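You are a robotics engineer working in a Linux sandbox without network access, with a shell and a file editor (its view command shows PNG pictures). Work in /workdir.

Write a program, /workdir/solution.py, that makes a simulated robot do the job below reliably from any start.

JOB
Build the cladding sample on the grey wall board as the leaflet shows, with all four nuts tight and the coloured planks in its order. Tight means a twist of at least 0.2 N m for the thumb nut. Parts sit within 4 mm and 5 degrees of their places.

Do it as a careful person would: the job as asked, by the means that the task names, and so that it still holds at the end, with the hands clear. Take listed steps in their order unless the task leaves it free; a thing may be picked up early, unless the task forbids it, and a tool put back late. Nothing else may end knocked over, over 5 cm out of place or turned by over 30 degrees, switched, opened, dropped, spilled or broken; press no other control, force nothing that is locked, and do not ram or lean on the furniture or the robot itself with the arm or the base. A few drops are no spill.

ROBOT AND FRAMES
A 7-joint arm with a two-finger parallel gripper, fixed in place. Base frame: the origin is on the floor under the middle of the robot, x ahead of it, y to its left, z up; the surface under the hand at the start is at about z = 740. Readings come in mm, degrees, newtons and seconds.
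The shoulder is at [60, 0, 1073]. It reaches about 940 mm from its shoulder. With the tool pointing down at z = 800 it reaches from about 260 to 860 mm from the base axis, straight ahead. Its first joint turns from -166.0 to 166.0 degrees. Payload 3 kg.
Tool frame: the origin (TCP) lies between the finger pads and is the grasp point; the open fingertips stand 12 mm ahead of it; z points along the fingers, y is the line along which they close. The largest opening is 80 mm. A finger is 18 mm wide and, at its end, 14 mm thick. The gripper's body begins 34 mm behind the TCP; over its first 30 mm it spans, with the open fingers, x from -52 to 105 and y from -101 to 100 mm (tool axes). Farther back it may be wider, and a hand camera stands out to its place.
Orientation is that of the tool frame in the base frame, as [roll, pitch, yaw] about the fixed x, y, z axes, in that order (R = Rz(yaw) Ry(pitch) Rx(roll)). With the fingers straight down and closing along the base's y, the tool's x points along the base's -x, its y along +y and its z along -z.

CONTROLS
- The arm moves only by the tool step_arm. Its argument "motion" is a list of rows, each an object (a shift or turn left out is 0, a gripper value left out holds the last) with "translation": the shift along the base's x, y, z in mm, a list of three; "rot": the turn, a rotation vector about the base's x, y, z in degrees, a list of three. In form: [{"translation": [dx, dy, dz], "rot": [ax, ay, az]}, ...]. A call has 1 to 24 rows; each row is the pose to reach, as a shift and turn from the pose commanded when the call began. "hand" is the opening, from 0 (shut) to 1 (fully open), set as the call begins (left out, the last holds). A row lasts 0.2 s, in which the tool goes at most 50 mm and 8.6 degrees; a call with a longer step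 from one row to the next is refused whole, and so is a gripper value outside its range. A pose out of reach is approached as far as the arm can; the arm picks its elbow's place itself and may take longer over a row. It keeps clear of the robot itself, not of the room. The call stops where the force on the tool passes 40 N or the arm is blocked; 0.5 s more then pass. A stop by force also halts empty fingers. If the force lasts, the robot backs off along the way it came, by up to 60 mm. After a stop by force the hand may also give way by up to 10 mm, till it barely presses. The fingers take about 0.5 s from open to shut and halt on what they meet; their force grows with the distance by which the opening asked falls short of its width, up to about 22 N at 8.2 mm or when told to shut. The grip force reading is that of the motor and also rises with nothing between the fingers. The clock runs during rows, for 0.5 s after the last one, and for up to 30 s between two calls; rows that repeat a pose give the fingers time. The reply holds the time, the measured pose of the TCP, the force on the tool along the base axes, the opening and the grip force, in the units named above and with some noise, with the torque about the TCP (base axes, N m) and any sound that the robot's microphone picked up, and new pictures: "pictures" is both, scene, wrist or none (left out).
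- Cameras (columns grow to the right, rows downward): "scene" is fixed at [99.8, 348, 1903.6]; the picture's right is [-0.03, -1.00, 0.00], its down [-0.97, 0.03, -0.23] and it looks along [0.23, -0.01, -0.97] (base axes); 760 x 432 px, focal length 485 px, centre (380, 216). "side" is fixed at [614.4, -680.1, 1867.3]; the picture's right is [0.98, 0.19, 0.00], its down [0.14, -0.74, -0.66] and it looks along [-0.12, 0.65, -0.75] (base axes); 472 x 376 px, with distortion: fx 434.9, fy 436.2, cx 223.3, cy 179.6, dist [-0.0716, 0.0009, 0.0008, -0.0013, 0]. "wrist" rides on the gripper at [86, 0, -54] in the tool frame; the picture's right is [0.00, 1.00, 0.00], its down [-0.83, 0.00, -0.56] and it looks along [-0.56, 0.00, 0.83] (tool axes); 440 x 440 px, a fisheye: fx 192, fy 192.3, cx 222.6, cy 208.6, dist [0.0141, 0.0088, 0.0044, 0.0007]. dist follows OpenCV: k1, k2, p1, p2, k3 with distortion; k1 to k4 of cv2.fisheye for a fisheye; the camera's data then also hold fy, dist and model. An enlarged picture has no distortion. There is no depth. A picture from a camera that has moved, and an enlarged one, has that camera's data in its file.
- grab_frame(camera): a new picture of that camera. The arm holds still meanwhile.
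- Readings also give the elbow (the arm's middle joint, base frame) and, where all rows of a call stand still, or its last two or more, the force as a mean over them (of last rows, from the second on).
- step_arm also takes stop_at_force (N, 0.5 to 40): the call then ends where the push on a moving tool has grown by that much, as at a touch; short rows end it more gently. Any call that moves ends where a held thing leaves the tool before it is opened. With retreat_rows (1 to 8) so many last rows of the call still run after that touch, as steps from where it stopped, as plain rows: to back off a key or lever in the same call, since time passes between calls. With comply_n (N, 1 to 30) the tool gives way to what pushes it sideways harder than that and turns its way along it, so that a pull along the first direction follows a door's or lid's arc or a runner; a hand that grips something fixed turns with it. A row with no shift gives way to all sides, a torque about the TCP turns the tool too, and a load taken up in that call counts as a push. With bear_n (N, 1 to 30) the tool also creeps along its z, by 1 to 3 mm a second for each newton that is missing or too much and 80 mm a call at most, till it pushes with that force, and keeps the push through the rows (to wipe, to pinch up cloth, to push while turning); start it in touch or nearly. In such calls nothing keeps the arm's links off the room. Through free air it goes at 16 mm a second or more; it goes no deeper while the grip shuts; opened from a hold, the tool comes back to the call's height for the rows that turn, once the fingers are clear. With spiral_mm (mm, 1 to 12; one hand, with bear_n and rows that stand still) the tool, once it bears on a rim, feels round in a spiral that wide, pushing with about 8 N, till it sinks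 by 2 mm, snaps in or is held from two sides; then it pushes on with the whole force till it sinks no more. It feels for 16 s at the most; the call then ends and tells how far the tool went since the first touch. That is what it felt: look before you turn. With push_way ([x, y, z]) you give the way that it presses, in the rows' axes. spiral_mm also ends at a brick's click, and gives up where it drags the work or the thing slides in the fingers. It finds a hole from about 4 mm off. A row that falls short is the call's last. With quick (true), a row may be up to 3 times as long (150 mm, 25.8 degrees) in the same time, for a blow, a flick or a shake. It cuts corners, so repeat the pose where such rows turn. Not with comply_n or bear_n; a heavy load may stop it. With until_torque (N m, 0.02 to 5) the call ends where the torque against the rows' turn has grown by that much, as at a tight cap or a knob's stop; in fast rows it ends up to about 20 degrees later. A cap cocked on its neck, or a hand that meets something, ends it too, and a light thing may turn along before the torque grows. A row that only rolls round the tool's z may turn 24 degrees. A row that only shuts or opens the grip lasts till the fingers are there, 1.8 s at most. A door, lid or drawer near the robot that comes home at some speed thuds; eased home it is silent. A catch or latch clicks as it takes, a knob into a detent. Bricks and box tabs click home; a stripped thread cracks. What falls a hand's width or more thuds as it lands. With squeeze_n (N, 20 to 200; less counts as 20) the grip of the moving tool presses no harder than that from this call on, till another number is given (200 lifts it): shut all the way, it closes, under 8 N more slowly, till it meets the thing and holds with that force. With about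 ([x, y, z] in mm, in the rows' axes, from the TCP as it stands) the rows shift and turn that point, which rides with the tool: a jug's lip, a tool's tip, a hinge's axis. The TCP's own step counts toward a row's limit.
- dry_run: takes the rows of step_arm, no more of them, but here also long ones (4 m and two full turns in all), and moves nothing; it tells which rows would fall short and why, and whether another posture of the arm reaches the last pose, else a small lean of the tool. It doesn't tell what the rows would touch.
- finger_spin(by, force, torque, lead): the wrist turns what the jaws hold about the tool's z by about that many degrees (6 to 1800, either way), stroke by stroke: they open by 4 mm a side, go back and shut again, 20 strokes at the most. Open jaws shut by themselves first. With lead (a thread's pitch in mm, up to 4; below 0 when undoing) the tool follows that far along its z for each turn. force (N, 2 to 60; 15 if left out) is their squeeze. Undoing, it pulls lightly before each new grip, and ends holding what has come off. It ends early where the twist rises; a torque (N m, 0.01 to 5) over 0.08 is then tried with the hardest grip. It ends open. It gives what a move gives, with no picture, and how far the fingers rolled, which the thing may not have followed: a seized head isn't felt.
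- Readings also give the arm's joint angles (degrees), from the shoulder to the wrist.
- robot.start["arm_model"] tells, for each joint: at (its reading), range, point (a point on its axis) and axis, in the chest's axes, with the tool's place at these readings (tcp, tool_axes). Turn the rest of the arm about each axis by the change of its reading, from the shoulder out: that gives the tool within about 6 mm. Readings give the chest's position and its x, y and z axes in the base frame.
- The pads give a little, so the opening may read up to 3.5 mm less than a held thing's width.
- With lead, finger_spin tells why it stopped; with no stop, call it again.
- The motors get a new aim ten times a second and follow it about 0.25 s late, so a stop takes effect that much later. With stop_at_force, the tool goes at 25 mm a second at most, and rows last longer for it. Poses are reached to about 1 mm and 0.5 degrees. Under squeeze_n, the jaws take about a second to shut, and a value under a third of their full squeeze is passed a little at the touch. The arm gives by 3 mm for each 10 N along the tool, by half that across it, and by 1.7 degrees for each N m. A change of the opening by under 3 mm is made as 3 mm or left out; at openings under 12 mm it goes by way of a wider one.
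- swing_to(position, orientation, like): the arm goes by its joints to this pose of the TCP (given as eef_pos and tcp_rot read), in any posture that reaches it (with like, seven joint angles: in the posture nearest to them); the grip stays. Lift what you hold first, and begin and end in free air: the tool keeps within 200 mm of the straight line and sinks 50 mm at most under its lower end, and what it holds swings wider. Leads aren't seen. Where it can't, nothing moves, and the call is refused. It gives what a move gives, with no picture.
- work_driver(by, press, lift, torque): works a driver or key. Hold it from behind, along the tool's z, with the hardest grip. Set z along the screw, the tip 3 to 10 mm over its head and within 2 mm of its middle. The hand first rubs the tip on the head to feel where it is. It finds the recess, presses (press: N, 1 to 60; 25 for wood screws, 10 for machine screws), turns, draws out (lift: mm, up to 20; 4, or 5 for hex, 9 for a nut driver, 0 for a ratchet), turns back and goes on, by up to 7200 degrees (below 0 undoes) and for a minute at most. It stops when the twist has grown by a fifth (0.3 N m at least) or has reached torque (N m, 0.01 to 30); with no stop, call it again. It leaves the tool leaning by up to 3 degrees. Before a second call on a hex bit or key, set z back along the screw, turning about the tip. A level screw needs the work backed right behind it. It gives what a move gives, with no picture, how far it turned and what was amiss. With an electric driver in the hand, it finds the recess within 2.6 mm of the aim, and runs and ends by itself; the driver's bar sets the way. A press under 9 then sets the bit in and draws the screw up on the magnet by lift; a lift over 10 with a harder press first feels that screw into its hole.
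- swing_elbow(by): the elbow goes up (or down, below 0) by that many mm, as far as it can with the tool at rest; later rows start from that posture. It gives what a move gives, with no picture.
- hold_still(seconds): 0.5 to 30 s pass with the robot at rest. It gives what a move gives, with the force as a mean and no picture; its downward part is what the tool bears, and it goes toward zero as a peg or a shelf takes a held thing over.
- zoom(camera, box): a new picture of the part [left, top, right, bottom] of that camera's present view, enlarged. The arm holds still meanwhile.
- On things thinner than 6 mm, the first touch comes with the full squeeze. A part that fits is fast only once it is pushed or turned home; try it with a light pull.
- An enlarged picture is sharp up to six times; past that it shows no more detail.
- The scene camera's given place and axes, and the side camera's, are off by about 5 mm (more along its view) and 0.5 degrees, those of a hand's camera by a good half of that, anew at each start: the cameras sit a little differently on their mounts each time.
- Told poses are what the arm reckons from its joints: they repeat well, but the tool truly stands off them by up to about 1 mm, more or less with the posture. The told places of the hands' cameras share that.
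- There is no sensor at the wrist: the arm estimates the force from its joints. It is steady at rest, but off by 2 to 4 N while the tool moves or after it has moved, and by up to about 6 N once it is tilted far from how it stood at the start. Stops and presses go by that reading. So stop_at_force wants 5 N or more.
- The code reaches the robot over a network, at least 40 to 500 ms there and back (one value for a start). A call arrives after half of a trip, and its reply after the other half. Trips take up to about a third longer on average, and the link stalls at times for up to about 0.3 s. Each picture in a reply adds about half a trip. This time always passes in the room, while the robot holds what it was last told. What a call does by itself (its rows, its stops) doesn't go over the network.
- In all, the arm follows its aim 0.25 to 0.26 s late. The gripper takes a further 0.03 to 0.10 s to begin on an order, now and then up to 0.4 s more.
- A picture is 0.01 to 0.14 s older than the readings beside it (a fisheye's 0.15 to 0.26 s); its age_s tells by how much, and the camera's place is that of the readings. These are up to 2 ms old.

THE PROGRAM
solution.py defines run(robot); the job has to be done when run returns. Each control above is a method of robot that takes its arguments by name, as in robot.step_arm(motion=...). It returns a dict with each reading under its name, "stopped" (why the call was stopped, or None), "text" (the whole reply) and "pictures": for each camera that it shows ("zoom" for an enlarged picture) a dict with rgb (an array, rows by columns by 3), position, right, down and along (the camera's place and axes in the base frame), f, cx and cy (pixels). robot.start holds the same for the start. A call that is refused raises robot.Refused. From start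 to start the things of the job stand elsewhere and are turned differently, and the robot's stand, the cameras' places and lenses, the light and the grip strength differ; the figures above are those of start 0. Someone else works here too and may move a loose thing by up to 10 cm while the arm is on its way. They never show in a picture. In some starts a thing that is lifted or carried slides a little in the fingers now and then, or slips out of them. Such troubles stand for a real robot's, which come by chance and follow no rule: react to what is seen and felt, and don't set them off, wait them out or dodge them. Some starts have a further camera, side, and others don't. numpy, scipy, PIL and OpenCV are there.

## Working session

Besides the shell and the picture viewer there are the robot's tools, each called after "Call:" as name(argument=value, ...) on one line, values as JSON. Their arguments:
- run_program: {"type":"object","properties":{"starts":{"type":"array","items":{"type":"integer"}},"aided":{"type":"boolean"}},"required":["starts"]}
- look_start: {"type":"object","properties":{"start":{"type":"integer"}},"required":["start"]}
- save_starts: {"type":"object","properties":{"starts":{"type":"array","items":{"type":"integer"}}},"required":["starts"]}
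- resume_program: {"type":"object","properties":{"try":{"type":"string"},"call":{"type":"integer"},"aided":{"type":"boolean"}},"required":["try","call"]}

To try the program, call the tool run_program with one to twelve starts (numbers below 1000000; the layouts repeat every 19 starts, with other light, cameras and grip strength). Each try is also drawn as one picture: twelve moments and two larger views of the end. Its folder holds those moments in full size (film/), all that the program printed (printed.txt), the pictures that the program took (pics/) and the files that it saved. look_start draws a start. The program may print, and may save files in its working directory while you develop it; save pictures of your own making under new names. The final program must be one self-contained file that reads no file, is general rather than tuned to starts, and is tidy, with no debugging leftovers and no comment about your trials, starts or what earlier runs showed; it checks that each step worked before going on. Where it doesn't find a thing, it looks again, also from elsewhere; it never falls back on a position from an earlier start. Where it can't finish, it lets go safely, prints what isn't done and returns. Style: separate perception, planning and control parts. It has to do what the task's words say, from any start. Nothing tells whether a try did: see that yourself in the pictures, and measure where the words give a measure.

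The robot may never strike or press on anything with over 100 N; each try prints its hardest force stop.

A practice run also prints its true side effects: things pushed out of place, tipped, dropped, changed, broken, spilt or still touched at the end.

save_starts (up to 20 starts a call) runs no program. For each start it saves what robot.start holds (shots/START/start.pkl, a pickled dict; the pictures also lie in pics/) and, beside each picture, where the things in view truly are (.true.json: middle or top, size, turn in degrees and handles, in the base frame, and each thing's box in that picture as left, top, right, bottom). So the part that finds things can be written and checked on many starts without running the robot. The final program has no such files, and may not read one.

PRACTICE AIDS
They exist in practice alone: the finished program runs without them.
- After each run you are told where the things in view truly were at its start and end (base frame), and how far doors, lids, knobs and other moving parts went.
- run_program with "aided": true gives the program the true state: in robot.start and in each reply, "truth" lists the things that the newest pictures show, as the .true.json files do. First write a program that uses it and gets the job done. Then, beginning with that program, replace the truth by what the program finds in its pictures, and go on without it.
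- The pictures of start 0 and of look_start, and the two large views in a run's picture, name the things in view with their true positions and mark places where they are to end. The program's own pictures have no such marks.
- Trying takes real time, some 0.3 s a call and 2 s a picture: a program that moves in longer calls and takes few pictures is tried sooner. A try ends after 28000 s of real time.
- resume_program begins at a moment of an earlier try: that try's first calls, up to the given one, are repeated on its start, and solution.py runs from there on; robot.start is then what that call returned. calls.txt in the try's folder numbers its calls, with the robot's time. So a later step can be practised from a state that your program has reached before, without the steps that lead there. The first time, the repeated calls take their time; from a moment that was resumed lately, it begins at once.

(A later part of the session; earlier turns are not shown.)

```bash
cd /workdir; ls; ls src dev runs; wc -l src/*.py dev/*.py; cat src/00_head.py src/10_shapes.py
```

```text
dev
pics
runs
shots
solution.py
src
start0
dev:
__pycache__
c1.py
c2.py
c3.py
data.py
ex.py
he.npy
layouts.py
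lib.py
m.py
m1.py
m2.py
m3.py
m4.py
m5.py
meas.py
ortho0.py
state.pkl
t1.py
t2.py
t3.py
t4.py
t5.py
xp.py

runs:
002_start1
003_start16
004_start16
005_start14
006_start16
007_start16
008_start16
009_start5
010_start18
011_start18
012_start16
013_start16
014_start16
015_start19
015_start20
015_start21
015_start22
015_start23
015_start24
016_start19
016_start20
016_start23
016_start24
017_start25
017_start26
017_start27
017_start28
017_start29
017_start30
017_start31
017_start32
017_start33
017_start34
017_start35
017_start36

src:
00_head.py
10_shapes.py
20_views.py
25_finding.py
28_bench.py
30_paths.py
35_moves.py
40_arm.py
50_survey.py
   140 src/00_head.py
   278 src/10_shapes.py
   277 src/20_views.py
   243 src/25_finding.py
    85 src/28_bench.py
   139 src/30_paths.py
   156 src/35_moves.py
    97 src/40_arm.py
   158 src/50_survey.py
    28 dev/c1.py
    20 dev/c2.py
    20 dev/c3.py
    17 dev/data.py
    54 dev/ex.py
    20 dev/layouts.py
    22 dev/lib.py
    13 dev/m.py
     9 dev/m1.py
    15 dev/m2.py
    25 dev/m3.py
    50 dev/m4.py
    11 dev/m5.py
    68 dev/meas.py
    16 dev/ortho0.py
    26 dev/t1.py
     7 dev/t2.py
     9 dev/t3.py
     9 dev/t4.py
    34 dev/t5.py
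    54 dev/xp.py
  2100 total
"""Builds the cladding sample on the wall board in the order of the leaflet.

Lengths are in mm, angles in degrees, and poses are 4 x 4 matrices in the base frame.
The parts of this file: geometry, shapes, perception, planning, control, and the job itself.
"""
import copy
import functools
import itertools
from collections import namedtuple
from dataclasses import dataclass, field
from functools import cached_property

import cv2
import numpy as np
from scipy import ndimage
from scipy.optimize import least_squares
from scipy.spatial.transform import Rotation


# ======================================================================================
# Geometry
# ======================================================================================

UP = np.array([0.0, 0.0, 1.0])


def turn(axis, angle):
    """Pose of a pure turn about the axis 'x', 'y' or 'z'."""
    c, s = np.cos(np.radians(angle)), np.sin(np.radians(angle))
    i, j = {'x': (1, 2), 'y': (2, 0), 'z': (0, 1)}[axis]
    pose = np.eye(4)
    pose[i, i], pose[i, j], pose[j, i], pose[j, j] = c, -s, s, c
    return pose


def shift(x=0.0, y=0.0, z=0.0):
    pose = np.eye(4)
    pose[:3, 3] = x, y, z
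    return pose


def flat(x, y, z, yaw):
    return shift(x, y, z) @ turn('z', yaw)


def nudge(values):
    """Pose of a shift and a rotation vector."""
    pose = shift(*values[:3])
    pose[:3, :3] = Rotation.from_rotvec(values[3:], degrees=True).as_matrix()
    return pose


def inverse(pose):
    result = np.eye(4)
    result[:3, :3] = pose[:3, :3].T
    result[:3, 3] = -pose[:3, :3].T @ pose[:3, 3]
    return result


def transform(pose, points):
    return np.asarray(points, float) @ pose[:3, :3].T + pose[:3, 3]


def moved_to(pose, position):
    result = pose.copy()
    result[:3, 3] = position
    return result


def rotation_between(first, second):
    """Rotation vector, in base axes, that takes the first pose's axes to the second's."""
    return Rotation.from_matrix(second[:3, :3] @ first[:3, :3].T).as_rotvec(degrees=True)


def distance(first, second):
    return float(np.linalg.norm(first[:3, 3] - second[:3, 3]))


def angle_between(first, second):
    return float(np.linalg.norm(rotation_between(first, second)))


def bearing(vector):
    return float(np.degrees(np.arctan2(vector[1], vector[0])))


def direction(angle):
    return np.array([np.cos(np.radians(angle)), np.sin(np.radians(angle)), 0.0])


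def wrap(angle, middle=0.0):
    return (angle - middle + 180.0) % 360.0 - 180.0 + middle


def unit(vectors):
    return vectors / np.maximum(np.linalg.norm(vectors, axis=-1, keepdims=True), 1e-9)


def tool_pose(position, yaw, tilt=0.0):
    """Fingers down, the camera looking toward the yaw; a positive tilt raises the camera."""
    return flat(*position, yaw) @ turn('y', 180.0 + tilt)


def tool_yaw(pose):
    return bearing(pose[:3, 1]) - 90.0


def block_corners(block):
    return np.array(list(itertools.product(block[0:2], block[2:4], block[4:6])), float)



class Boxes:
    """The blocks (x0, x1, y0, y1, z0, z1) of several things, given as (pose, blocks) pairs."""

    def __init__(self, placed):
        placed = list(placed)
        self.owners = np.repeat(np.arange(len(placed)), [len(blocks) for _, blocks in placed])
        poses = np.array([pose for pose, _ in placed]).reshape(-1, 4, 4)[self.owners]
        blocks = np.vstack([np.zeros((0, 6))] + [blocks for _, blocks in placed])
        self.axes = poses[:, :3, :3]
        self.halves = (blocks[:, 1::2] - blocks[:, 0::2]) / 2
        middles = blocks[:, 0::2] + self.halves
        self.centres = poses[:, :3, 3] + np.einsum('nij,nj->ni', self.axes, middles)
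        self.extents = np.einsum('nij,nj->ni', np.abs(self.axes), self.halves)

    def gap(self, other, enough=30.0):
        """The smallest gap to the other boxes, by separating axes; negative if they overlap."""
        apart = np.abs(self.centres[:, None] - other.centres) - self.extents[:, None] - other.extents
        i, j = np.nonzero(apart.max(2) < enough)
        if not len(i):
            return enough
        mine, theirs = self.axes[i].transpose(0, 2, 1), other.axes[j].transpose(0, 2, 1)
        crossed = np.cross(mine[:, :, None], theirs[:, None, :]).reshape(-1, 9, 3)
        parallel = np.linalg.norm(crossed, axis=2, keepdims=True) < 0.01
        axes = np.concatenate([mine, theirs, np.where(parallel, UP, unit(crossed))], axis=1)
        gaps = (np.abs(axes @ (self.centres[i] - other.centres[j])[:, :, None])
                - np.abs(axes @ self.axes[i]) @ self.halves[i][:, :, None]
                - np.abs(axes @ other.axes[j]) @ other.halves[j][:, :, None])
        return float(min(gaps.max(1).min(), enough))

# ======================================================================================
# Shapes of the kit's parts and of the hand
# ======================================================================================


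class Shape:
    """A part made of blocks (x0, x1, y0, y1, z0, z1) with rounded edges, upright posts
    (x, y, radius, z0, z1, chamfer) and bores (x, y, radius, z0, z1). The hull is the set of
    blocks that stands for it in collision checks."""

    def __init__(self, blocks=(), posts=(), bores=(), hull=None, rounding=0.0, spacing=2.0):
        self.blocks = np.array(blocks, float).reshape(-1, 6)
        self.posts, self.bores = list(posts), list(bores)
        around_posts = [(x - r, x + r, y - r, y + r, z0, z1) for x, y, r, z0, z1, _ in posts]
        self.hull = np.array(list(blocks) + around_posts if hull is None else hull, float)
        self.corners = np.vstack([block_corners(block) for block in self.hull])
        self.middle = (self.corners.min(0) + self.corners.max(0)) / 2
        self.radius = np.linalg.norm(self.corners - self.middle, axis=1).max()
        self.rounding, self.spacing = rounding, spacing

    def fills(self, points, grow=0.0):
        """Which points lie in the shape, taken without its bores and hollows."""
        if len(self.blocks):
            return blocks_hold(self.hull, points, grow)
        return np.any([(np.linalg.norm(points[:, :2] - (x, y), axis=1) < radius + grow)
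                       & (points[:, 2] > z0 - grow) & (points[:, 2] <= z1 + grow)
                       for x, y, radius, z0, z1, _ in self.posts], axis=0)

    @cached_property
    def _fixed_edges(self):
        """Points on the creases and rims: place, tangent, and the normals of the two faces
        that meet there (zero where the edge is not rounded)."""
        rows = []
        quadrants = np.array([(-1, -1), (-1, 1), (1, -1), (1, 1)])
        for block, axis in itertools.product(self.blocks, range(3)):
            low, high = block[0::2], block[1::2]
            count = int((high[axis] - low[axis]) / self.spacing)
            along, one, other = np.roll(np.eye(3), -axis, axis=0)
            steps = low[axis] + (high[axis] - low[axis]) * (np.arange(count) + 0.5) / max(count, 1)
            for a, b in itertools.product((low, high), repeat=2):
                line = steps[:, None] * along + a * one + b * other
                filled = np.array([blocks_hold(self.blocks, line + 0.2 * (i * one + j * other))
                                   for i, j in quadrants]).T
                for point, around in zip(line, filled):
                    if around.sum() % 2:
                        i, j = -quadrants[around.argmax()] * (around.sum() == 1)
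                        rows.append((point, along, i * one, j * other))
        rims = [(x, y, r, z) for x, y, r, z0, z1 in self.bores for z in (z0, z1)]
        for x, y, r, z0, z1, chamfer in self.posts:
            rims += [(x, y, r, z0), (x, y, r - chamfer, z1)]
        for x, y, radius, z in rims:
            count = max(10, int(4 * np.pi * radius / self.spacing))
            for out in (direction(360.0 * i / count) for i in range(count)):
                rows.append(((x, y, z) + radius * out, np.cross(UP, out), 0 * UP, 0 * UP))
        rows = np.array(rows)
        _, first = np.unique(np.round(rows[:, 0], 1), axis=0, return_index=True)
        return rows[np.sort(first)].transpose(1, 0, 2)

    def outline(self, eye):
        """The edge points that an eye (in the part's frame) sees, with their tangents."""
        points, tangents, one, other = self._fixed_edges
        a, b = (((eye - points) * normal).sum(1, keepdims=True) for normal in (one, other))
        facing = unit(np.where(a * b > 0, one + other, np.abs(b) * one + np.abs(a) * other))
        points, tangents = [points], [tangents]
        inward = [self.rounding * (facing - one - other)]
        for x, y, radius, z0, z1, chamfer in self.posts:
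            toward = eye - (x, y, eye[2])
            spread = np.degrees(np.arccos(min(1.0, radius / max(np.linalg.norm(toward), 1e-6))))
            heights = np.arange(z0 + 1.0, z1 - 0.9 - 1.5 * chamfer, self.spacing / 2)
            for side in (-spread, spread):
                foot = (x, y, 0.0) + radius * direction(bearing(toward) + side)
                points.append(foot + heights[:, None] * UP)
                tangents.append(np.tile(UP, (len(heights), 1)))
                inward.append(np.zeros((len(heights), 3)))
        points, tangents, inward = np.vstack(points), np.vstack(tangents), np.vstack(inward)
        seen = ~self.hides(points, eye)
        return (points + inward)[seen], tangents[seen]

    def hides(self, points, eye):
        hidden = blocks_hide(self.blocks, points, eye)
        ray = eye - points
        rise = np.where(np.abs(ray[:, 2]) < 1e-6, 1e-6, ray[:, 2])
        for x, y, radius, z0, z1, chamfer in self.posts:
            faces = np.array([[z0 + 0.1], [z1 - 0.1 - 1.5 * chamfer]])
            ends = np.clip((faces - points[:, 2]) / rise, 0.0, 1.0)
            offset = points[:, :2] - (x, y)
            nearest = -(offset * ray[:, :2]).sum(1) / np.maximum((ray[:, :2] ** 2).sum(1), 1e-9)
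            nearest = np.clip(nearest, ends.min(0), ends.max(0))
            miss = np.linalg.norm(offset + nearest[:, None] * ray[:, :2], axis=1)
            hidden |= (ends[0] != ends[1]) & (miss < radius - 0.1)
        return hidden


class Group:
    """Shapes, given as (pose, shape) pairs, that move as one and hide each other."""

    def __init__(self, members):
        self.members = list(members)
        self.corners = np.vstack([transform(pose, shape.corners) for pose, shape in self.members])
        self.middle = self.corners.mean(0)
        self.radius = np.linalg.norm(self.corners - self.middle, axis=1).max()

    def outline(self, eye):
        all_points, all_tangents = [], []
        for index, (pose, shape) in enumerate(self.members):
            points, tangents = shape.outline(transform(inverse(pose), eye))
            points, tangents = transform(pose, points), tangents @ pose[:3, :3].T
            for other_pose, other in self.members[:index] + self.members[index + 1:]:
                back = inverse(other_pose)
                seen = ~other.hides(transform(back, points), transform(back, eye))
                points, tangents = points[seen], tangents[seen]
            all_points.append(points)
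            all_tangents.append(tangents)
        return np.vstack(all_points), np.vstack(all_tangents)


def blocks_hold(blocks, points, grow=0.0):
    points = points[:, None, :]
    return ((points > blocks[:, 0::2] - grow) & (points < blocks[:, 1::2] + grow)).all(2).any(1)


def blocks_hide(blocks, points, eye, grow=-0.05):
    """Which of the points an eye cannot see for the blocks."""
    ray = (eye - points)[:, None, :]
    ray = np.where(np.abs(ray) < 1e-6, 1e-6, ray)
    low = (blocks[:, 0::2] - grow - points[:, None, :]) / ray
    high = (blocks[:, 1::2] + grow - points[:, None, :]) / ray
    enter = np.maximum(np.minimum(low, high).max(2), 0.0)
    leave = np.minimum(np.maximum(low, high).min(2), 1.0)
    return (enter < leave).any(1)


def _notched(length, notches, width):
    """The stretches of an edge of this length that lie between its notches."""
    cuts = sorted(side * x + half for x in notches for side in (-1, 1)
                  for half in (-width / 2, width / 2))
    cuts = [-length / 2] + cuts + [length / 2]
    return list(zip(cuts[0::2], cuts[1::2]))


TABLE_Z = 740.0
CORNERS = [(-1, 1), (1, 1), (-1, -1), (1, -1)]
STUD_X, STUD_Y, STUD_HEIGHT, STUD_PITCH = 90.0, 98.0, 24.0, 1.25
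BOARD_THICKNESS = 20.0
PLANK_PLACES = (-99.0, -33.0, 33.0, 99.0)

# The board's frame lies in its top face; every other part's lies under its middle.
BOARD = Shape(
    blocks=[(-150, 150, -125, 125, -BOARD_THICKNESS, 0)],
    posts=[(i * STUD_X, j * STUD_Y, 4, 0, STUD_HEIGHT, 1.2) for i, j in CORNERS]
    + [(i * STUD_X, j * 73, 3, 0, 17, 1.0) for i, j in CORNERS]
    + [(i * 55, 0, 3, 0, 34, 1.0) for i in (-1, 1)],
    rounding=1.0)
PAD = Shape(
    blocks=[(-20, 20, -29, 29, 0, 10)],
    bores=[(0, 9, 4.4, 0, 10), (0, -16, 3.5, 0, 10)],
    rounding=0.8)
BRACKET = Shape(
    blocks=[(-20, 20, -15.5, 42.5, 0, 4), (-20, 20, -19.5, -15.5, 0, 40),
            (-20, 20, -42.5, -19.5, 36, 40)],
    posts=[(0, -30.5, 3, 40, 49, 1.0)],
    bores=[(0, 22.5, 4.3, 0, 4), (0, -2.5, 3.3, 0, 4)],
    rounding=0.8)
NUT = Shape(
    posts=[(0, 0, 8, 0, 6, 0), (0, 0, 13.5, 6, 17, 0)],
    bores=[(0, 0, 4.3, 0, 17)],
    hull=[(-13, 13, -13, 13, 0, 17)])
SLAB = Shape(
    blocks=[(-130, 130, -26, 26, 0, 40)],
    bores=[(i * 55, 0, 4, 0, 40) for i in (-1, 1)])
RAIL = Shape(
    blocks=[(-140, 140, -11, 11, 0, 3)]
    + [(-140, 140, y, y + 3, 3, 14) for y in (-11, 8)]
    + [(x0, x1, y, y + 3, 14, 24) for y in (-11, 8)
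       for x0, x1 in _notched(280, (10.5, 55.5, 76.5, 121.5), 5.4)],
    bores=[(i * 90, 0, 4, 0, 3) for i in (-1, 1)],
    hull=[(-140, 140, -11, 11, 0, 24)])
PLANK = Shape(
    blocks=[(-75, 75, -24, 24, 17, 20)]
    + [(-75, 75, y, y + 3, 4, 17) for y in (-24, 21)]
    + [(x0, x1, y, y + 3, 0, 4) for y in (-24, 21) for x0, x1 in _notched(150, (45,), 26)],
    hull=[(-75, 75, -24, 24, 0, 20)])

# The leaflet's frame lies under the middle of its lower edge, with y up the leaning sheet.
LEAFLET = Shape(blocks=[(-213, 213, 0, 305, -2, 0)], hull=[(-216, 216, -3, 310, -260, 2)],
                spacing=4.0)
LEAFLET_LEAN = turn('x', 60.0)
DRAWING_MIDDLE, DRAWING_HALF = np.array([153.0, 67.0, 0.0]), np.array([45.5, 38.0, 0.0])


@dataclass(eq=False)
class Kind:
    """A kind of part. It looks the same in so many turns about its z. A pinch is a point of
    the part for the fingertips, the bearing along which they close, the width there, and
    how much worse it is than the best pinch."""

    name: str
    shape: Shape
    paint: str
    count: int = 1
    turns: int = 2
    pinches: tuple = ()


def _pinches_along(offsets, height, width):
    return [((side * x, 0, height), 90, width, 2.0 * x / offsets[-1])
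            for x in offsets for side in ((-1, 1) if x else (1,))]


WALL_BOARD = Kind('wall board', BOARD, 'grey')
PADS = Kind('pad', PAD, 'blue', 4, 1, [
    ((0, 0, 9), 0, 40, 0.0), ((0, -14, 9), 0, 40, 0.5), ((0, 14, 9), 0, 40, 0.5),
    ((0, 0, 9), 90, 58, 0.7), ((0, 0, 12), 0, 40, 1.5)])
BRACKETS = Kind('bracket', BRACKET, 'grey', 4, 1, [
    ((0, -19, 28), 0, 40, 0.0), ((0, -29, 33), 90, 27, 8.0)])
NUTS = Kind('thumb nut', NUT, 'brass', 4, 12, [((0, 0, 15), yaw, 27, 0.0) for yaw in range(0, 180, 30)])
SLABS = Kind('slab', SLAB, 'yellow', pinches=_pinches_along((0, 25, 60, 100), 28, 52))
RAILS = Kind('rail', RAIL, 'grey', 2, pinches=_pinches_along((0, 33, 66, 105), 17, 22))
PLANKS = [Kind(f'{paint} plank', PLANK, paint, pinches=_pinches_along((0, 20, 45, 62), 17, 48))
          for paint in ('white', 'green', 'red', 'black')]
KIT = [SLABS, *PLANKS, RAILS, BRACKETS, PADS, NUTS]


@dataclass(eq=False)
class Part:
    """A part at a pose, with how well it matched and the pixels per mm it was seen at."""

    kind: Kind
    pose: np.ndarray
    match: float = 1.0
    detail: float = 0.0

    @property
    def solid(self):
        return self.pose, self.kind.shape.hull

    @property
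    def middle(self):
        return transform(self.pose, self.kind.shape.middle)

    def overlaps(self, other):
        return Boxes([self.solid]).gap(Boxes([other.solid])) < -2.0


FULL_OPENING = 80.0
FINGER_TIP = 12.0


def finger_blocks(opening):
    """The two fingers in the tool frame, as steps that thicken toward the hand."""
    steps = [(9.0, 14.0, -4, FINGER_TIP), (9.5, 16.5, -10, -4), (10.0, 20.0, -17, -10),
             (10.5, 26.5, -34, -17)]
    half = opening / 2
    return np.array([(-x, x, *sorted((side * half, side * (half + thickness))), z0, z1)
                     for side in (-1, 1) for x, thickness, z0, z1 in steps])


class FingerMarks:
    """The crisp edges of the two black finger pads, in the tool frame."""

    middle = np.zeros(3)

    def __init__(self, opening):
        lines = [((8.3, 2.0, 10.1), (8.3, 8.5, 10.1)), ((8.3, 9.5, -4.0), (8.3, 9.5, 8.6)),
                 ((-8.3, 2.0, -5.5), (-8.3, 7.0, -5.5)), ((-7.3, 8.05, -5.5), (5.3, 8.05, -5.5))]
        lines = np.array(lines) + (0, opening / 2, 0)
        lines = np.vstack([lines, lines * (1, -1, 1)])
        self.points = np.vstack([np.linspace(start, end, 10) for start, end in lines])
        self.tangents = np.repeat(unit(lines[:, 1] - lines[:, 0]), 10, axis=0)

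    def outline(self, eye):
        return self.points, self.tangents


PALM = np.array([(-22, 22, -102, 102, -42, -34), (-32, 32, -103, 103, -100, -42)], float)
HAND_BODY = np.vstack([PALM, (-58, 108, -60, 60, -110, -41), (-60, 60, -60, 60, -290, -100)])
```

```bash
cd /workdir; cat src/20_views.py src/25_finding.py
```

```text
# ======================================================================================
# Perception: pictures, and fitting a shape's edges to them
# ======================================================================================

EDGE_BINS = 8


def told_camera(picture):
    """The camera's pose as the robot tells it."""
    axes = np.column_stack([picture['right'], picture['down'], picture['along']])
    left, _, right = np.linalg.svd(axes)
    pose = shift(*picture['position'])
    pose[:3, :3] = left @ right
    return pose


class Lens:
    """Maps points in a camera's frame to pixels."""

    def __init__(self, picture):
        self.focal = np.array([picture['f'], picture.get('fy', picture['f'])], float)
        self.centre = np.array([picture['cx'], picture['cy']], float) - 0.5
        self.dist = picture.get('dist')
        self.fisheye = picture.get('model') == 'fisheye'
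        self.size = np.array(picture['rgb'].shape[1::-1])

    def pixels(self, points):
        side, depth = points[..., :2], points[..., 2:]
        if self.fisheye:
            radius = np.maximum(np.linalg.norm(side, axis=-1, keepdims=True), 1e-9)
            angle = np.arctan2(radius, depth)
            side = side / radius * angle * np.polyval([*self.dist[::-1], 1.0], angle ** 2)
        else:
            side = side / np.maximum(depth, 1e-3)
            if self.dist is not None:
                square = np.minimum((side ** 2).sum(-1, keepdims=True), 2.0)
                side = side * (1.0 + self.dist[0] * square + self.dist[1] * square ** 2)
        return self.centre + self.focal * side

    def rays(self, pixels):
        """Directions in the camera's frame for pixels of a fisheye."""
        side = (pixels - self.centre) / self.focal
        angle = bent = np.minimum(np.linalg.norm(side, axis=-1, keepdims=True), 1.25)
        for _ in range(4):
            angle = bent / np.polyval([*self.dist[::-1], 1.0], angle ** 2)
        return np.concatenate([unit(side) * np.sin(angle), np.cos(angle)], axis=-1)

    def covers(self, pixels, border=0.0):
        inside = ((pixels >= border) & (pixels <= self.size - 1 - border)).all(-1)
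        if self.fisheye:
            inside &= np.linalg.norm(pixels - self.centre, axis=-1) < 0.48 * self.size[0] - border
        return inside


class View:
    """A picture with its camera's pose. Screens are (pose, blocks) that hide what is behind."""

    def __init__(self, picture, camera, screens=(), tool=None):
        self.rgb = np.asarray(picture['rgb'])
        self.lens = Lens(picture)
        self.camera = camera
        self.screens = list(screens)
        self.tool = tool
        self._responses = {}

    @property
    def eye(self):
        return self.camera[:3, 3]

    def without_screens(self):
        view = copy.copy(self)
        view.screens = []
        return view

    def project(self, points):
        return self.lens.pixels((points - self.eye) @ self.camera[:3, :3])

    def scale(self, point):
        """Pixels per mm at this point, across the line of sight."""
        across = unit(np.cross(point - self.eye, self.camera[:3, 1]))
        return float(np.linalg.norm(self.project(point + across) - self.project(point)))

    def sees(self, points, screens=(), border=3.0):
        seen = self.lens.covers(self.project(points), border)
        for pose, blocks in [*self.screens, *screens]:
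            back = inverse(pose)
            seen[seen] = ~blocks_hide(blocks, transform(back, points[seen]),
                                      transform(back, self.eye), grow=0.3)
        return seen

    def normals(self, points, tangents):
        """Pixels of the edge points, and the edges' normals there."""
        pixels = self.project(points)
        along = unit(self.project(points + 0.05 * tangents) - pixels)
        return pixels, along[:, ::-1] * (-1.0, 1.0)

    @cached_property
    def levels(self):
        return cv2.GaussianBlur(self.rgb.astype(np.float32), (0, 0), 0.7)

    def sample(self, image, pixels):
        pixels = pixels.astype(np.float32)
        return cv2.remap(image, pixels[..., 0], pixels[..., 1], cv2.INTER_LINEAR,
                         borderMode=cv2.BORDER_REPLICATE)

    def response(self, reach):
        """For each edge direction, how clearly such an edge lies within reach pixels."""
        if reach not in self._responses:
            smooth = 90.0 * np.log(cv2.GaussianBlur(self.levels, (0, 0), 0.8) + 25.0)
            gx = cv2.Sobel(smooth, cv2.CV_32F, 1, 0) / 8
            gy = cv2.Sobel(smooth, cv2.CV_32F, 0, 1) / 8
            plain, skew = (gx * gx - gy * gy).sum(2), 2 * (gx * gy).sum(2)
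            size = np.hypot(plain, skew) + 1e-6
            strength = size / (size + 9.0)
            kernel = cv2.getStructuringElement(cv2.MORPH_ELLIPSE, (2 * reach + 1,) * 2)
            maps = []
            for angle in np.arange(EDGE_BINS) * 2 * np.pi / EDGE_BINS:
                aligned = np.maximum((plain * np.cos(angle) + skew * np.sin(angle)) / size, 0)
                spread = cv2.dilate((strength * aligned ** 3).astype(np.float32), kernel)
                maps.append(cv2.GaussianBlur(spread, (0, 0), 0.4 + 0.5 * reach))
            self._responses[reach] = np.stack(maps)
        return self._responses[reach]

    def find_edges(self, pixels, normals, reach):
        """For each pixel, the offset along its normal to the best edge, and a weight."""
        steps = np.arange(-reach - 1.0, reach + 1.01, 0.5)
        line = pixels[:, None] + normals[:, None] * steps[:, None]
        along = normals[:, None, ::-1] * (1.0, -1.0)
        profile = sum(self.sample(self.levels, line + k * along) for k in (-1.5, 0, 1.5)) / 3
        slope = np.linalg.norm(profile[:, 2:] - profile[:, :-2], axis=2)
        slope *= 90.0 / (profile.mean((1, 2))[:, None] + 25.0)
        before, here, after = slope[:, :-2], slope[:, 1:-1], slope[:, 2:]
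        steps = steps[2:-2]
        merit = np.where((here >= before) & (here >= after), here, 0.0)
        merit = merit * np.exp(-(steps / reach) ** 2)
        best = np.arange(len(pixels)), merit.argmax(1)
        bend = np.minimum(before[best] - 2 * here[best] + after[best], -1e-6)
        offset = steps[best[1]] + 0.25 * np.clip((before[best] - after[best]) / bend, -2, 2)
        return offset, np.clip((here[best] - 2.0) / 8.0, 0.0, 1.0) * (merit[best] > 0)


Fit = namedtuple('Fit', 'pose support count')
ON_TABLE = (20.0, 20.0, 0.0, 0.0, 0.0, 20.0)


def visible_edges(view, shape, pose, screens=(), most=None):
    """The shape's edge points and tangents (in its own frame) that the view can show."""
    points, tangents = shape.outline(transform(inverse(pose), view.eye))
    seen = view.sees(transform(pose, points), screens)
    points, tangents = points[seen], tangents[seen]
    if most and len(points) > most:
        chosen = np.linspace(0, len(points) - 1, most).astype(int)
        points, tangents = points[chosen], tangents[chosen]
    return points, tangents


def best_shift(view, shape, poses, shifts, step, screens=()):
    """Tries each pose with each shift (a grid of that step); gives the best score and pose."""
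    best = (0.0, poses[0])
    width, height = view.lens.size
    for pose in poses:
        points, tangents = visible_edges(view, shape, pose, screens, most=220)
        if len(points) < 12:
            continue
        points = transform(pose, points)
        _, normals = view.normals(points, tangents @ pose[:3, :3].T)
        bins = np.round(np.arctan2(normals[:, 1], normals[:, 0]) / np.pi * EDGE_BINS).astype(int)
        response = view.response(int(np.clip(0.6 * step * view.scale(points.mean(0)), 1, 8)))
        pixels = np.round(view.project(points + shifts[:, None])).astype(int)
        scores = response[bins % EDGE_BINS, np.clip(pixels[..., 1], 0, height - 1),
                          np.clip(pixels[..., 0], 0, width - 1)].mean(1)
        if scores.max() > best[0]:
            best = (float(scores.max()), shift(*shifts[scores.argmax()]) @ pose)
    return best


def grid(span, step, first=(1, 0, 0), second=(0, 1, 0)):
    """Shifts on a square grid spanned by two directions."""
    values = np.arange(-int(span / step), int(span / step) + 1) * step
    return np.array([a * np.asarray(first) + b * np.asarray(second)
                     for a in values for b in values], float)


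def edge_targets(view, shape, pose, reach, screens=()):
    """Pairs the shape's edge points with the edges found near them in the picture."""
    points, tangents = visible_edges(view, shape, pose, screens, most=900)
    if not len(points):
        return points, np.zeros((0, 2)), np.zeros((0, 2)), np.zeros(0)
    pixels, normals = view.normals(transform(pose, points), tangents @ pose[:3, :3].T)
    offsets, weights = view.find_edges(pixels, normals, reach)
    return points, pixels + normals * offsets[:, None], normals, weights


def fit_pose(views, shape, pose, freedom=ON_TABLE, frame=None, screens=(), slack=1.5):
    """Refines a pose that is right to within slack mm. The freedom gives, for the three shifts
    and turns along the frame's axes (the base's if left out), how far each may plausibly go."""
    pivot = moved_to(np.eye(4) if frame is None else frame, transform(pose, shape.middle))
    free = np.flatnonzero(freedom)
    spread = np.array(freedom, float)[free]

    def posed(values):
        full = np.zeros(6)
        full[free] = values
        return pivot @ nudge(full) @ inverse(pivot) @ pose

    def misses(values, targets):
        placed = posed(values)
        return [((view.project(transform(placed, points)) - pixels) * normals).sum(1)
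                for view, (points, pixels, normals, _) in zip(views, targets)]

    def residuals(values, targets):
        weighted = [miss * target[3] for miss, target in zip(misses(values, targets), targets)]
        return np.concatenate(weighted + [values / spread])

    values = np.zeros(len(free))
    widest = np.clip(slack * max(view.scale(pivot[:3, 3]) for view in views), 2.5, 12.0)
    for reach in np.geomspace(widest, 2.5, 4):
        targets = [edge_targets(view, shape, posed(values), reach, screens) for view in views]
        values = least_squares(residuals, values, args=(targets,), loss='cauchy',
                               f_scale=reach / 4, max_nfev=12).x
    near = np.abs(np.concatenate(misses(values, targets))) < 1.5
    weights = np.concatenate([target[3] for target in targets])
    support = float(np.mean(near & (weights > 0.15))) if len(near) else 0.0
    return Fit(posed(values), support, len(near))


def calibrate_camera(views, board):
    """From views of the board with the hand turned different ways: the correction to the hand
    camera's pose (in its own frame), and the board's pose. The views are corrected too."""
    cameras = [view.camera for view in views]
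    spread = np.array([4.0, 4.0, 4.0, 0.6, 0.6, 0.6, 20.0, 20.0, 5.0])

    def apply(values):
        for view, camera in zip(views, cameras):
            view.camera = camera @ nudge(values[:6])
        return board @ flat(values[6], values[7], 0.0, values[8])

    def residuals(values, targets):
        placed = apply(values)
        return np.concatenate([
            ((view.project(transform(placed, points)) - pixels) * normals).sum(1) * weights
            for view, (points, pixels, normals, weights) in zip(views, targets)] + [values / spread])

    values = np.zeros(9)
    for reach in (None, 5.0, 3.0, 2.5):
        placed = apply(values)
        if reach is None:
            guesses = [fit_pose([view], BOARD, locate_near(view, BOARD, placed, 12.0, 2.0)).pose
                       for view in views]
        else:
            guesses = [placed] * len(views)
        targets = [edge_targets(view, BOARD, guess, reach or 2.5)
                   for view, guess in zip(views, guesses)]
        values = least_squares(residuals, values, args=(targets,), loss='cauchy',
                               f_scale=(reach or 8.0) / 4, max_nfev=30).x
    return nudge(values[:6]), apply(values)


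def locate_fingers(view, opening):
    """Where the fingers truly are, as a pose in the frame of the tool as it is told."""
    marks, bare = FingerMarks(opening), view.without_screens()
    shifts = grid(3.6, 0.3, view.tool[:3, 1], view.camera[:3, 1])
    guess = best_shift(bare, marks, [view.tool], shifts, 0.3)[1]
    fit = fit_pose([bare], marks, guess, (2, 2, 1, 0, 0, 1), view.tool, slack=1.0)
    return Fit(inverse(view.tool) @ fit.pose, fit.support, fit.count)


def locate_near(view, shape, pose, span, swing, screens=()):
    """The best match for a shape lying within span mm and swing degrees of the pose."""
    step = max(1.0, span / 8)
    middle = transform(pose, shape.middle)
    count = int(np.ceil(np.radians(swing) * shape.radius / (1.5 * step)))
    poses = [flat(*middle, yaw) @ shift(*-middle) @ pose
             for yaw in np.linspace(-swing, swing, 2 * count + 1)]
    return best_shift(view, shape, poses, grid(span, step), step, screens)[1]



# ======================================================================================
# Perception: colours, and finding things on the table
# ======================================================================================

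# Log ratios of red and of blue to green, against the grey of the hand.
TINTS = {'table': (0.20, -0.14), 'grey': (0.0, 0.0), 'blue': (-0.50, 0.52),
         'green': (-0.34, -0.18), 'red': (0.78, -0.15), 'yellow': (0.15, -0.56)}
LEAST_MATCH = 0.5
PALM_PATCH = grid(10.0, 2.0, (0, 3, 0), (0, 0, 0.5)) + (30.0, 0.0, -52.0)


def tint_and_light(levels):
    logs = np.log(levels + 8.0)
    return logs[..., [0, 2]] - logs[..., 1:2], logs.mean(-1)


def soft_step(values):
    return 0.5 + 0.5 * np.tanh(values)


class Overhead:
    """A whole wrist picture, sorted by paint and laid out on a grid as if seen from straight
    above. A layer of it shows rightly what lies at that layer's height over the table."""

    def __init__(self, view, screens=(), cell=2.0, centre=None, radius=None):
        self.view, self.screens, self.cell = view, list(screens), cell
        self.centre = view.eye if centre is None else centre
        self.radius = radius or 1.35 * (view.eye[2] - TABLE_Z)
        steps = np.arange(-self.radius - 130.0, self.radius + 131.0, cell)
        x, y = np.meshgrid(self.centre[0] + steps, self.centre[1] + steps, indexing='ij')
        self.points = np.dstack([x, y, np.full_like(x, TABLE_Z)])
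        self.paints = self._sort_paints()
        self._pixels, self._layers = {}, {}

    def _open_pixels(self):
        """Where the picture shows the table's plane, not hidden by any screen."""
        view = self.view
        pixels = np.dstack(np.meshgrid(*(np.arange(1.5, size, 4.0) for size in view.lens.size)))
        rays = view.lens.rays(pixels).reshape(-1, 3) @ view.camera[:3, :3].T
        ends = view.eye + rays * (TABLE_Z - view.eye[2]) / np.minimum(rays[:, 2:], -0.05)
        seen = (view.sees(ends, self.screens) & (rays[:, 2] < -0.3)).reshape(pixels.shape[:2])
        seen &= view.lens.covers(pixels, 4.0)
        return cv2.resize(seen.astype(np.float32), view.rgb.shape[1::-1]) > 0.9

    def _sort_paints(self):
        view, seen = self.view, self._open_pixels()
        tint, light = tint_and_light(view.levels)
        tint -= np.median(view.sample(tint, view.project(transform(view.tool, PALM_PATCH))[None])[0], 0)
        misses = np.stack([np.linalg.norm(tint - wanted, axis=2) for wanted in TINTS.values()])
        tablelike = seen & (misses[0] < 0.1)
        if tablelike.any():
            misses[0] = np.linalg.norm(tint - np.median(tint[tablelike], axis=0), axis=2)
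        shares = np.exp(-(misses - misses.min(0)) / 0.04)
        paints = dict(zip(TINTS, shares / shares.sum(0)))
        paints['sure table'] = seen & (misses[0] < 0.08)
        light -= np.median(light[paints['sure table'] if paints['sure table'].any() else seen])
        bright = soft_step((light - 0.58) / 0.12)
        paints.update(white=paints['grey'] * bright, black=paints['grey'] * (1.0 - bright), seen=1.0,
                      brass=np.maximum(paints['yellow'], soft_step((light - 0.9) / 0.12)))
        return {name: (share * seen).astype(np.float32) for name, share in paints.items()}

    def layer(self, paint, height=0.0):
        height = 4.0 * round(height / 4.0)
        if height not in self._pixels:
            self._pixels[height] = self.view.project(self.points + height * UP)
        if (paint, height) not in self._layers:
            self._layers[paint, height] = self.view.sample(self.paints[paint], self._pixels[height])
        return self._layers[paint, height]

    def share(self, paint, points):
        """How much of these points shows the paint."""
        return float(self.view.sample(self.paints[paint], self.view.project(points)[None]).mean())

    def is_near(self, points):
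        return np.linalg.norm((points - self.centre)[..., :2], axis=-1) < self.radius

    def matches(self, paint, stencil, table, stride, yaws):
        """Places on the table where the stencil may fit the paint, with score and yaw for each."""
        on_table = table.holds(self.points)
        levels, level_of = np.unique(4.0 * np.round(stencil.inside[:, 2] / 4.0), return_inverse=True)
        layers = [self.layer(paint, level) for level in levels]
        shown = (ndimage.uniform_filter(layers[0], 7) > 0.3) & on_table & self.is_near(self.points)
        places = stride * np.argwhere(shown[::stride, ::stride])
        stack = np.stack(layers + [np.minimum(self.layer(paint), layers[-1])]) * on_table
        points = np.vstack([stencil.inside, stencil.around])
        border = int(np.linalg.norm(points, axis=1).max() / self.cell) + 2
        stack = np.pad(stack, ((0, 0), (border, border), (border, border)))
        strides = np.array([stack.shape[2], 1])
        starts = (places + border) @ strides
        planes = np.r_[level_of, np.full(len(stencil.around), len(levels))] * stack[0].size
        weights = np.r_[np.full(len(stencil.inside), 1.0 / len(stencil.inside)),
                        np.full(len(stencil.around), -1.0 / len(stencil.around))].astype(np.float32)
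        offsets = [np.round(transform(turn('z', yaw), points)[:, :2] / self.cell).astype(int)
                   @ strides + planes for yaw in yaws]
        scores = np.array([stack.take(starts[:, None] + offset) @ weights for offset in offsets])
        return self.points[tuple(places.T)], scores.max(0), yaws[scores.argmax(0)]


Stencil = namedtuple('Stencil', 'rest inside around')


def make_stencil(shape, rest, most=110):
    """Points on the upper and lower faces of a shape resting on the table, and points around it."""
    rest = shift(*-transform(rest, shape.middle)[:2], -transform(rest, shape.corners)[:, 2].min()) @ rest
    cells = grid(shape.radius + 12.0, 2.0)
    heights = np.arange(1.0, transform(rest, shape.corners)[:, 2].max(), 2.0)
    filled = np.array([shape.fills(transform(inverse(rest), cells + z * UP)) for z in heights])
    covered = filled.any(0).reshape(int(np.sqrt(len(cells))), -1)
    depth = (ndimage.distance_transform_edt(covered) - ndimage.distance_transform_edt(~covered)).ravel()
    faces = heights[filled.argmax(0)], heights[::-1][filled[::-1].argmax(0)]
    inside = np.vstack([(cells + face[:, None] * UP)[depth > 1.5] for face in faces])
    shuffle = np.random.default_rng(0).permutation
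    return Stencil(rest, shuffle(inside)[:most], shuffle(cells[np.abs(depth + 3.5) < 1.0])[:most])


@functools.cache
def upright_stencil(kind):
    return make_stencil(kind.shape, np.eye(4))


def refine(view, kind, pose, span, screens=()):
    """The edge fit of a part near the pose, tried either way round if its ends differ."""
    middle = transform(pose, kind.shape.middle)
    swing = 0.0 if kind is NUTS else min(8.0, np.degrees(span / kind.shape.radius))
    poses = [pose] + [flat(*middle, 180.0) @ shift(*-middle) @ pose] * (kind.turns == 1)
    fits = [fit_pose([view], kind.shape, locate_near(view, kind.shape, guess, span, swing, screens),
                     screens=screens) for guess in poses]
    return max(fits, key=lambda fit: fit.support)


def candidates(overhead, table, kind, stencil):
    """Parts of this kind that both the colours and the edges of the picture speak for."""
    view, stride = overhead.view, 4 if kind is WALL_BOARD else 2
    span = {1: 360.0, 2: 180.0}.get(kind.turns, 0.1)
    yaws = np.arange(0.0, span, np.degrees(3.0 * stride / kind.shape.radius))
    points, scores, yaws = overhead.matches(kind.paint, stencil, table, stride, yaws)
    for _ in range(kind.count + 3):
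        if not len(scores) or scores.max() < 0.55:
            return
        index = scores.argmax()
        pose = flat(*points[index], yaws[index])
        fit = refine(view, kind, pose @ stencil.rest, 3.0 * stride, overhead.screens)
        match = float(scores[index] * fit.support)
        if match > LEAST_MATCH and overhead.share('seen', transform(pose, stencil.inside)) > 0.8:
            yield Part(kind, fit.pose, match, view.scale(points[index]))
        offsets = transform(inverse(flat(*points[index], yaws[index])), points)
        scores[(np.abs(offsets) < np.abs(stencil.around).max(0) + 6.0).all(1)] = 0.0


def find_parts(overhead, table, kinds):
    """The parts that the picture shows standing on the table; of overlapping ones the best."""
    found = []
    options = [part for kind in kinds for part in candidates(overhead, table, kind, upright_stencil(kind))]
    for part in sorted(options, key=lambda part: -part.match):
        if not any(part.overlaps(other) for other in found):
            found.append(part)
    return found


def find_leaflet(overhead, table):
    """The pose of the leaflet, which stands on the table and faces the robot."""
    across = np.linspace(-208.0, 208.0, 27)
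    sheet = transform(LEAFLET_LEAN, [(x, y, 0.0) for x in across for y in (5.0, 14.0, 60.0, 120.0)])
    around = np.array([(x, -8.0, 0.0) for x in across] + [(side * 222.0, y, 0.0) for side in (-1, 1)
                                                          for y in np.arange(0.0, 30.0, 4.0)])
    yaws = bearing(table.pose[:3, 0]) + np.arange(-45.0, 45.0, 1.5)
    points, scores, yaws = overhead.matches('white', Stencil(None, sheet, around), table, 2, yaws)
    if not len(scores) or scores.max() < 0.4:
        return None
    pose = flat(*points[scores.argmax()], yaws[scores.argmax()]) @ LEAFLET_LEAN
    return fit_pose([overhead.view], LEAFLET, pose, screens=overhead.screens).pose


def align_leaflet(view, leaflet):
    """The leaflet's pose, shifted so that its drawing from above lies where the picture has it."""
    light = tint_and_light(view.levels)[1]
    rim = np.array([(x, y, 0.0) for x in (-1, -0.3, 0.3, 1) for y in (-1, -0.3, 0.3, 1)
                    if 1 in (abs(x), abs(y))])
    slips = grid(24.0, 1.0)
    paper, board = (view.sample(light, view.project(transform(
        leaflet, slips[:, None] + DRAWING_MIDDLE + rim * (DRAWING_HALF + step)))) for step in (2.0, -3.0))
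    return leaflet @ shift(*slips[np.argmax(paper.mean(1) - board.mean(1) - board.std(1))])


def read_order(view, leaflet):
    """The planks from left to right as the leaflet's drawing from above shows them, or None."""
    patch = grid(3.0, 1.5, (1, 0, 0), (0, 4, 0)) + DRAWING_MIDDLE
    stripes = np.array([patch + (x * DRAWING_HALF[0] / 150.0, 0.0, 0.0) for x in PLANK_PLACES])
    tints, lights = tint_and_light(view.sample(view.levels, view.project(transform(leaflet, stripes))))
    redness, lights = tints[..., 0].mean(1), lights.mean(1)
    green, *plain, red = np.argsort(redness)
    black, white = sorted(plain, key=lambda place: lights[place])
    if min(np.diff(np.sort(redness))[[0, 2]]) < 0.12 or lights[white] < lights[black] + 0.6:
        return None
    places = {'white': white, 'green': green, 'red': red, 'black': black}
    return sorted(PLANKS, key=lambda kind: places[kind.paint])


@dataclass
class Table:
    """The table top: its frame has y pointing away from the robot. The walls are given by the
    directions, in that frame, of the edges at which they stand."""

    pose: np.ndarray
    half: np.ndarray
    walls: tuple = ((-1, 0), (1, 0), (0, 1))

    def holds(self, points, margin=0.0):
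        return (np.abs(transform(inverse(self.pose), points)[..., :2]) < self.half - margin).all(-1)

    def spot(self, x, y, z=0.0):
        """A point over the table, with x and y from -1 to 1 between its edges."""
        return transform(self.pose, (x * self.half[0], y * self.half[1], z))


def find_table(views):
    """The rectangle that the table's colour fills in these whole wrist pictures."""
    overheads = [Overhead(view, cell=5.0, centre=SHOULDER, radius=1200.0) for view in views]
    votes = sum(overhead.layer('sure table') for overhead in overheads)
    looks = sum(overhead.layer('seen') for overhead in overheads)
    region = ndimage.binary_opening(ndimage.uniform_filter(votes - 0.55 * looks, 3) > 0.05,
                                    iterations=2)
    labels, count = ndimage.label(ndimage.binary_dilation(region, iterations=8))
    if not count:
        return None
    region &= labels == 1 + np.argmax(ndimage.sum(region, labels, range(1, count + 1)))
    centre, size, yaw = cv2.minAreaRect(overheads[0].points[region][:, :2].astype(np.float32))
    quarters = round(wrap(bearing(np.array(centre) - SHOULDER[:2]) - 90.0 - yaw) / 90.0)
    return Table(flat(*centre, TABLE_Z, yaw + 90.0 * quarters), np.roll(size, quarters) / 2 + 3.0)


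def is_open_side(views, table, side):
    """Whether the pictures show the room beyond this end of the table, rather than a plain wall."""
    beyond = np.array([table.spot(side, y, z) for y in np.linspace(-0.9, 0.7, 40)
                       for z in (30.0, 60.0, 90.0)])
    view = min(views, key=lambda view: np.linalg.norm(view.eye - beyond.mean(0)))
    beyond = beyond[view.sees(beyond, border=8.0)]
    if len(beyond) < 60:
        return False
    lights = view.sample(tint_and_light(view.levels)[1], view.project(beyond)[None])
    return np.ptp(np.percentile(lights, (5, 95))) > 0.6
```

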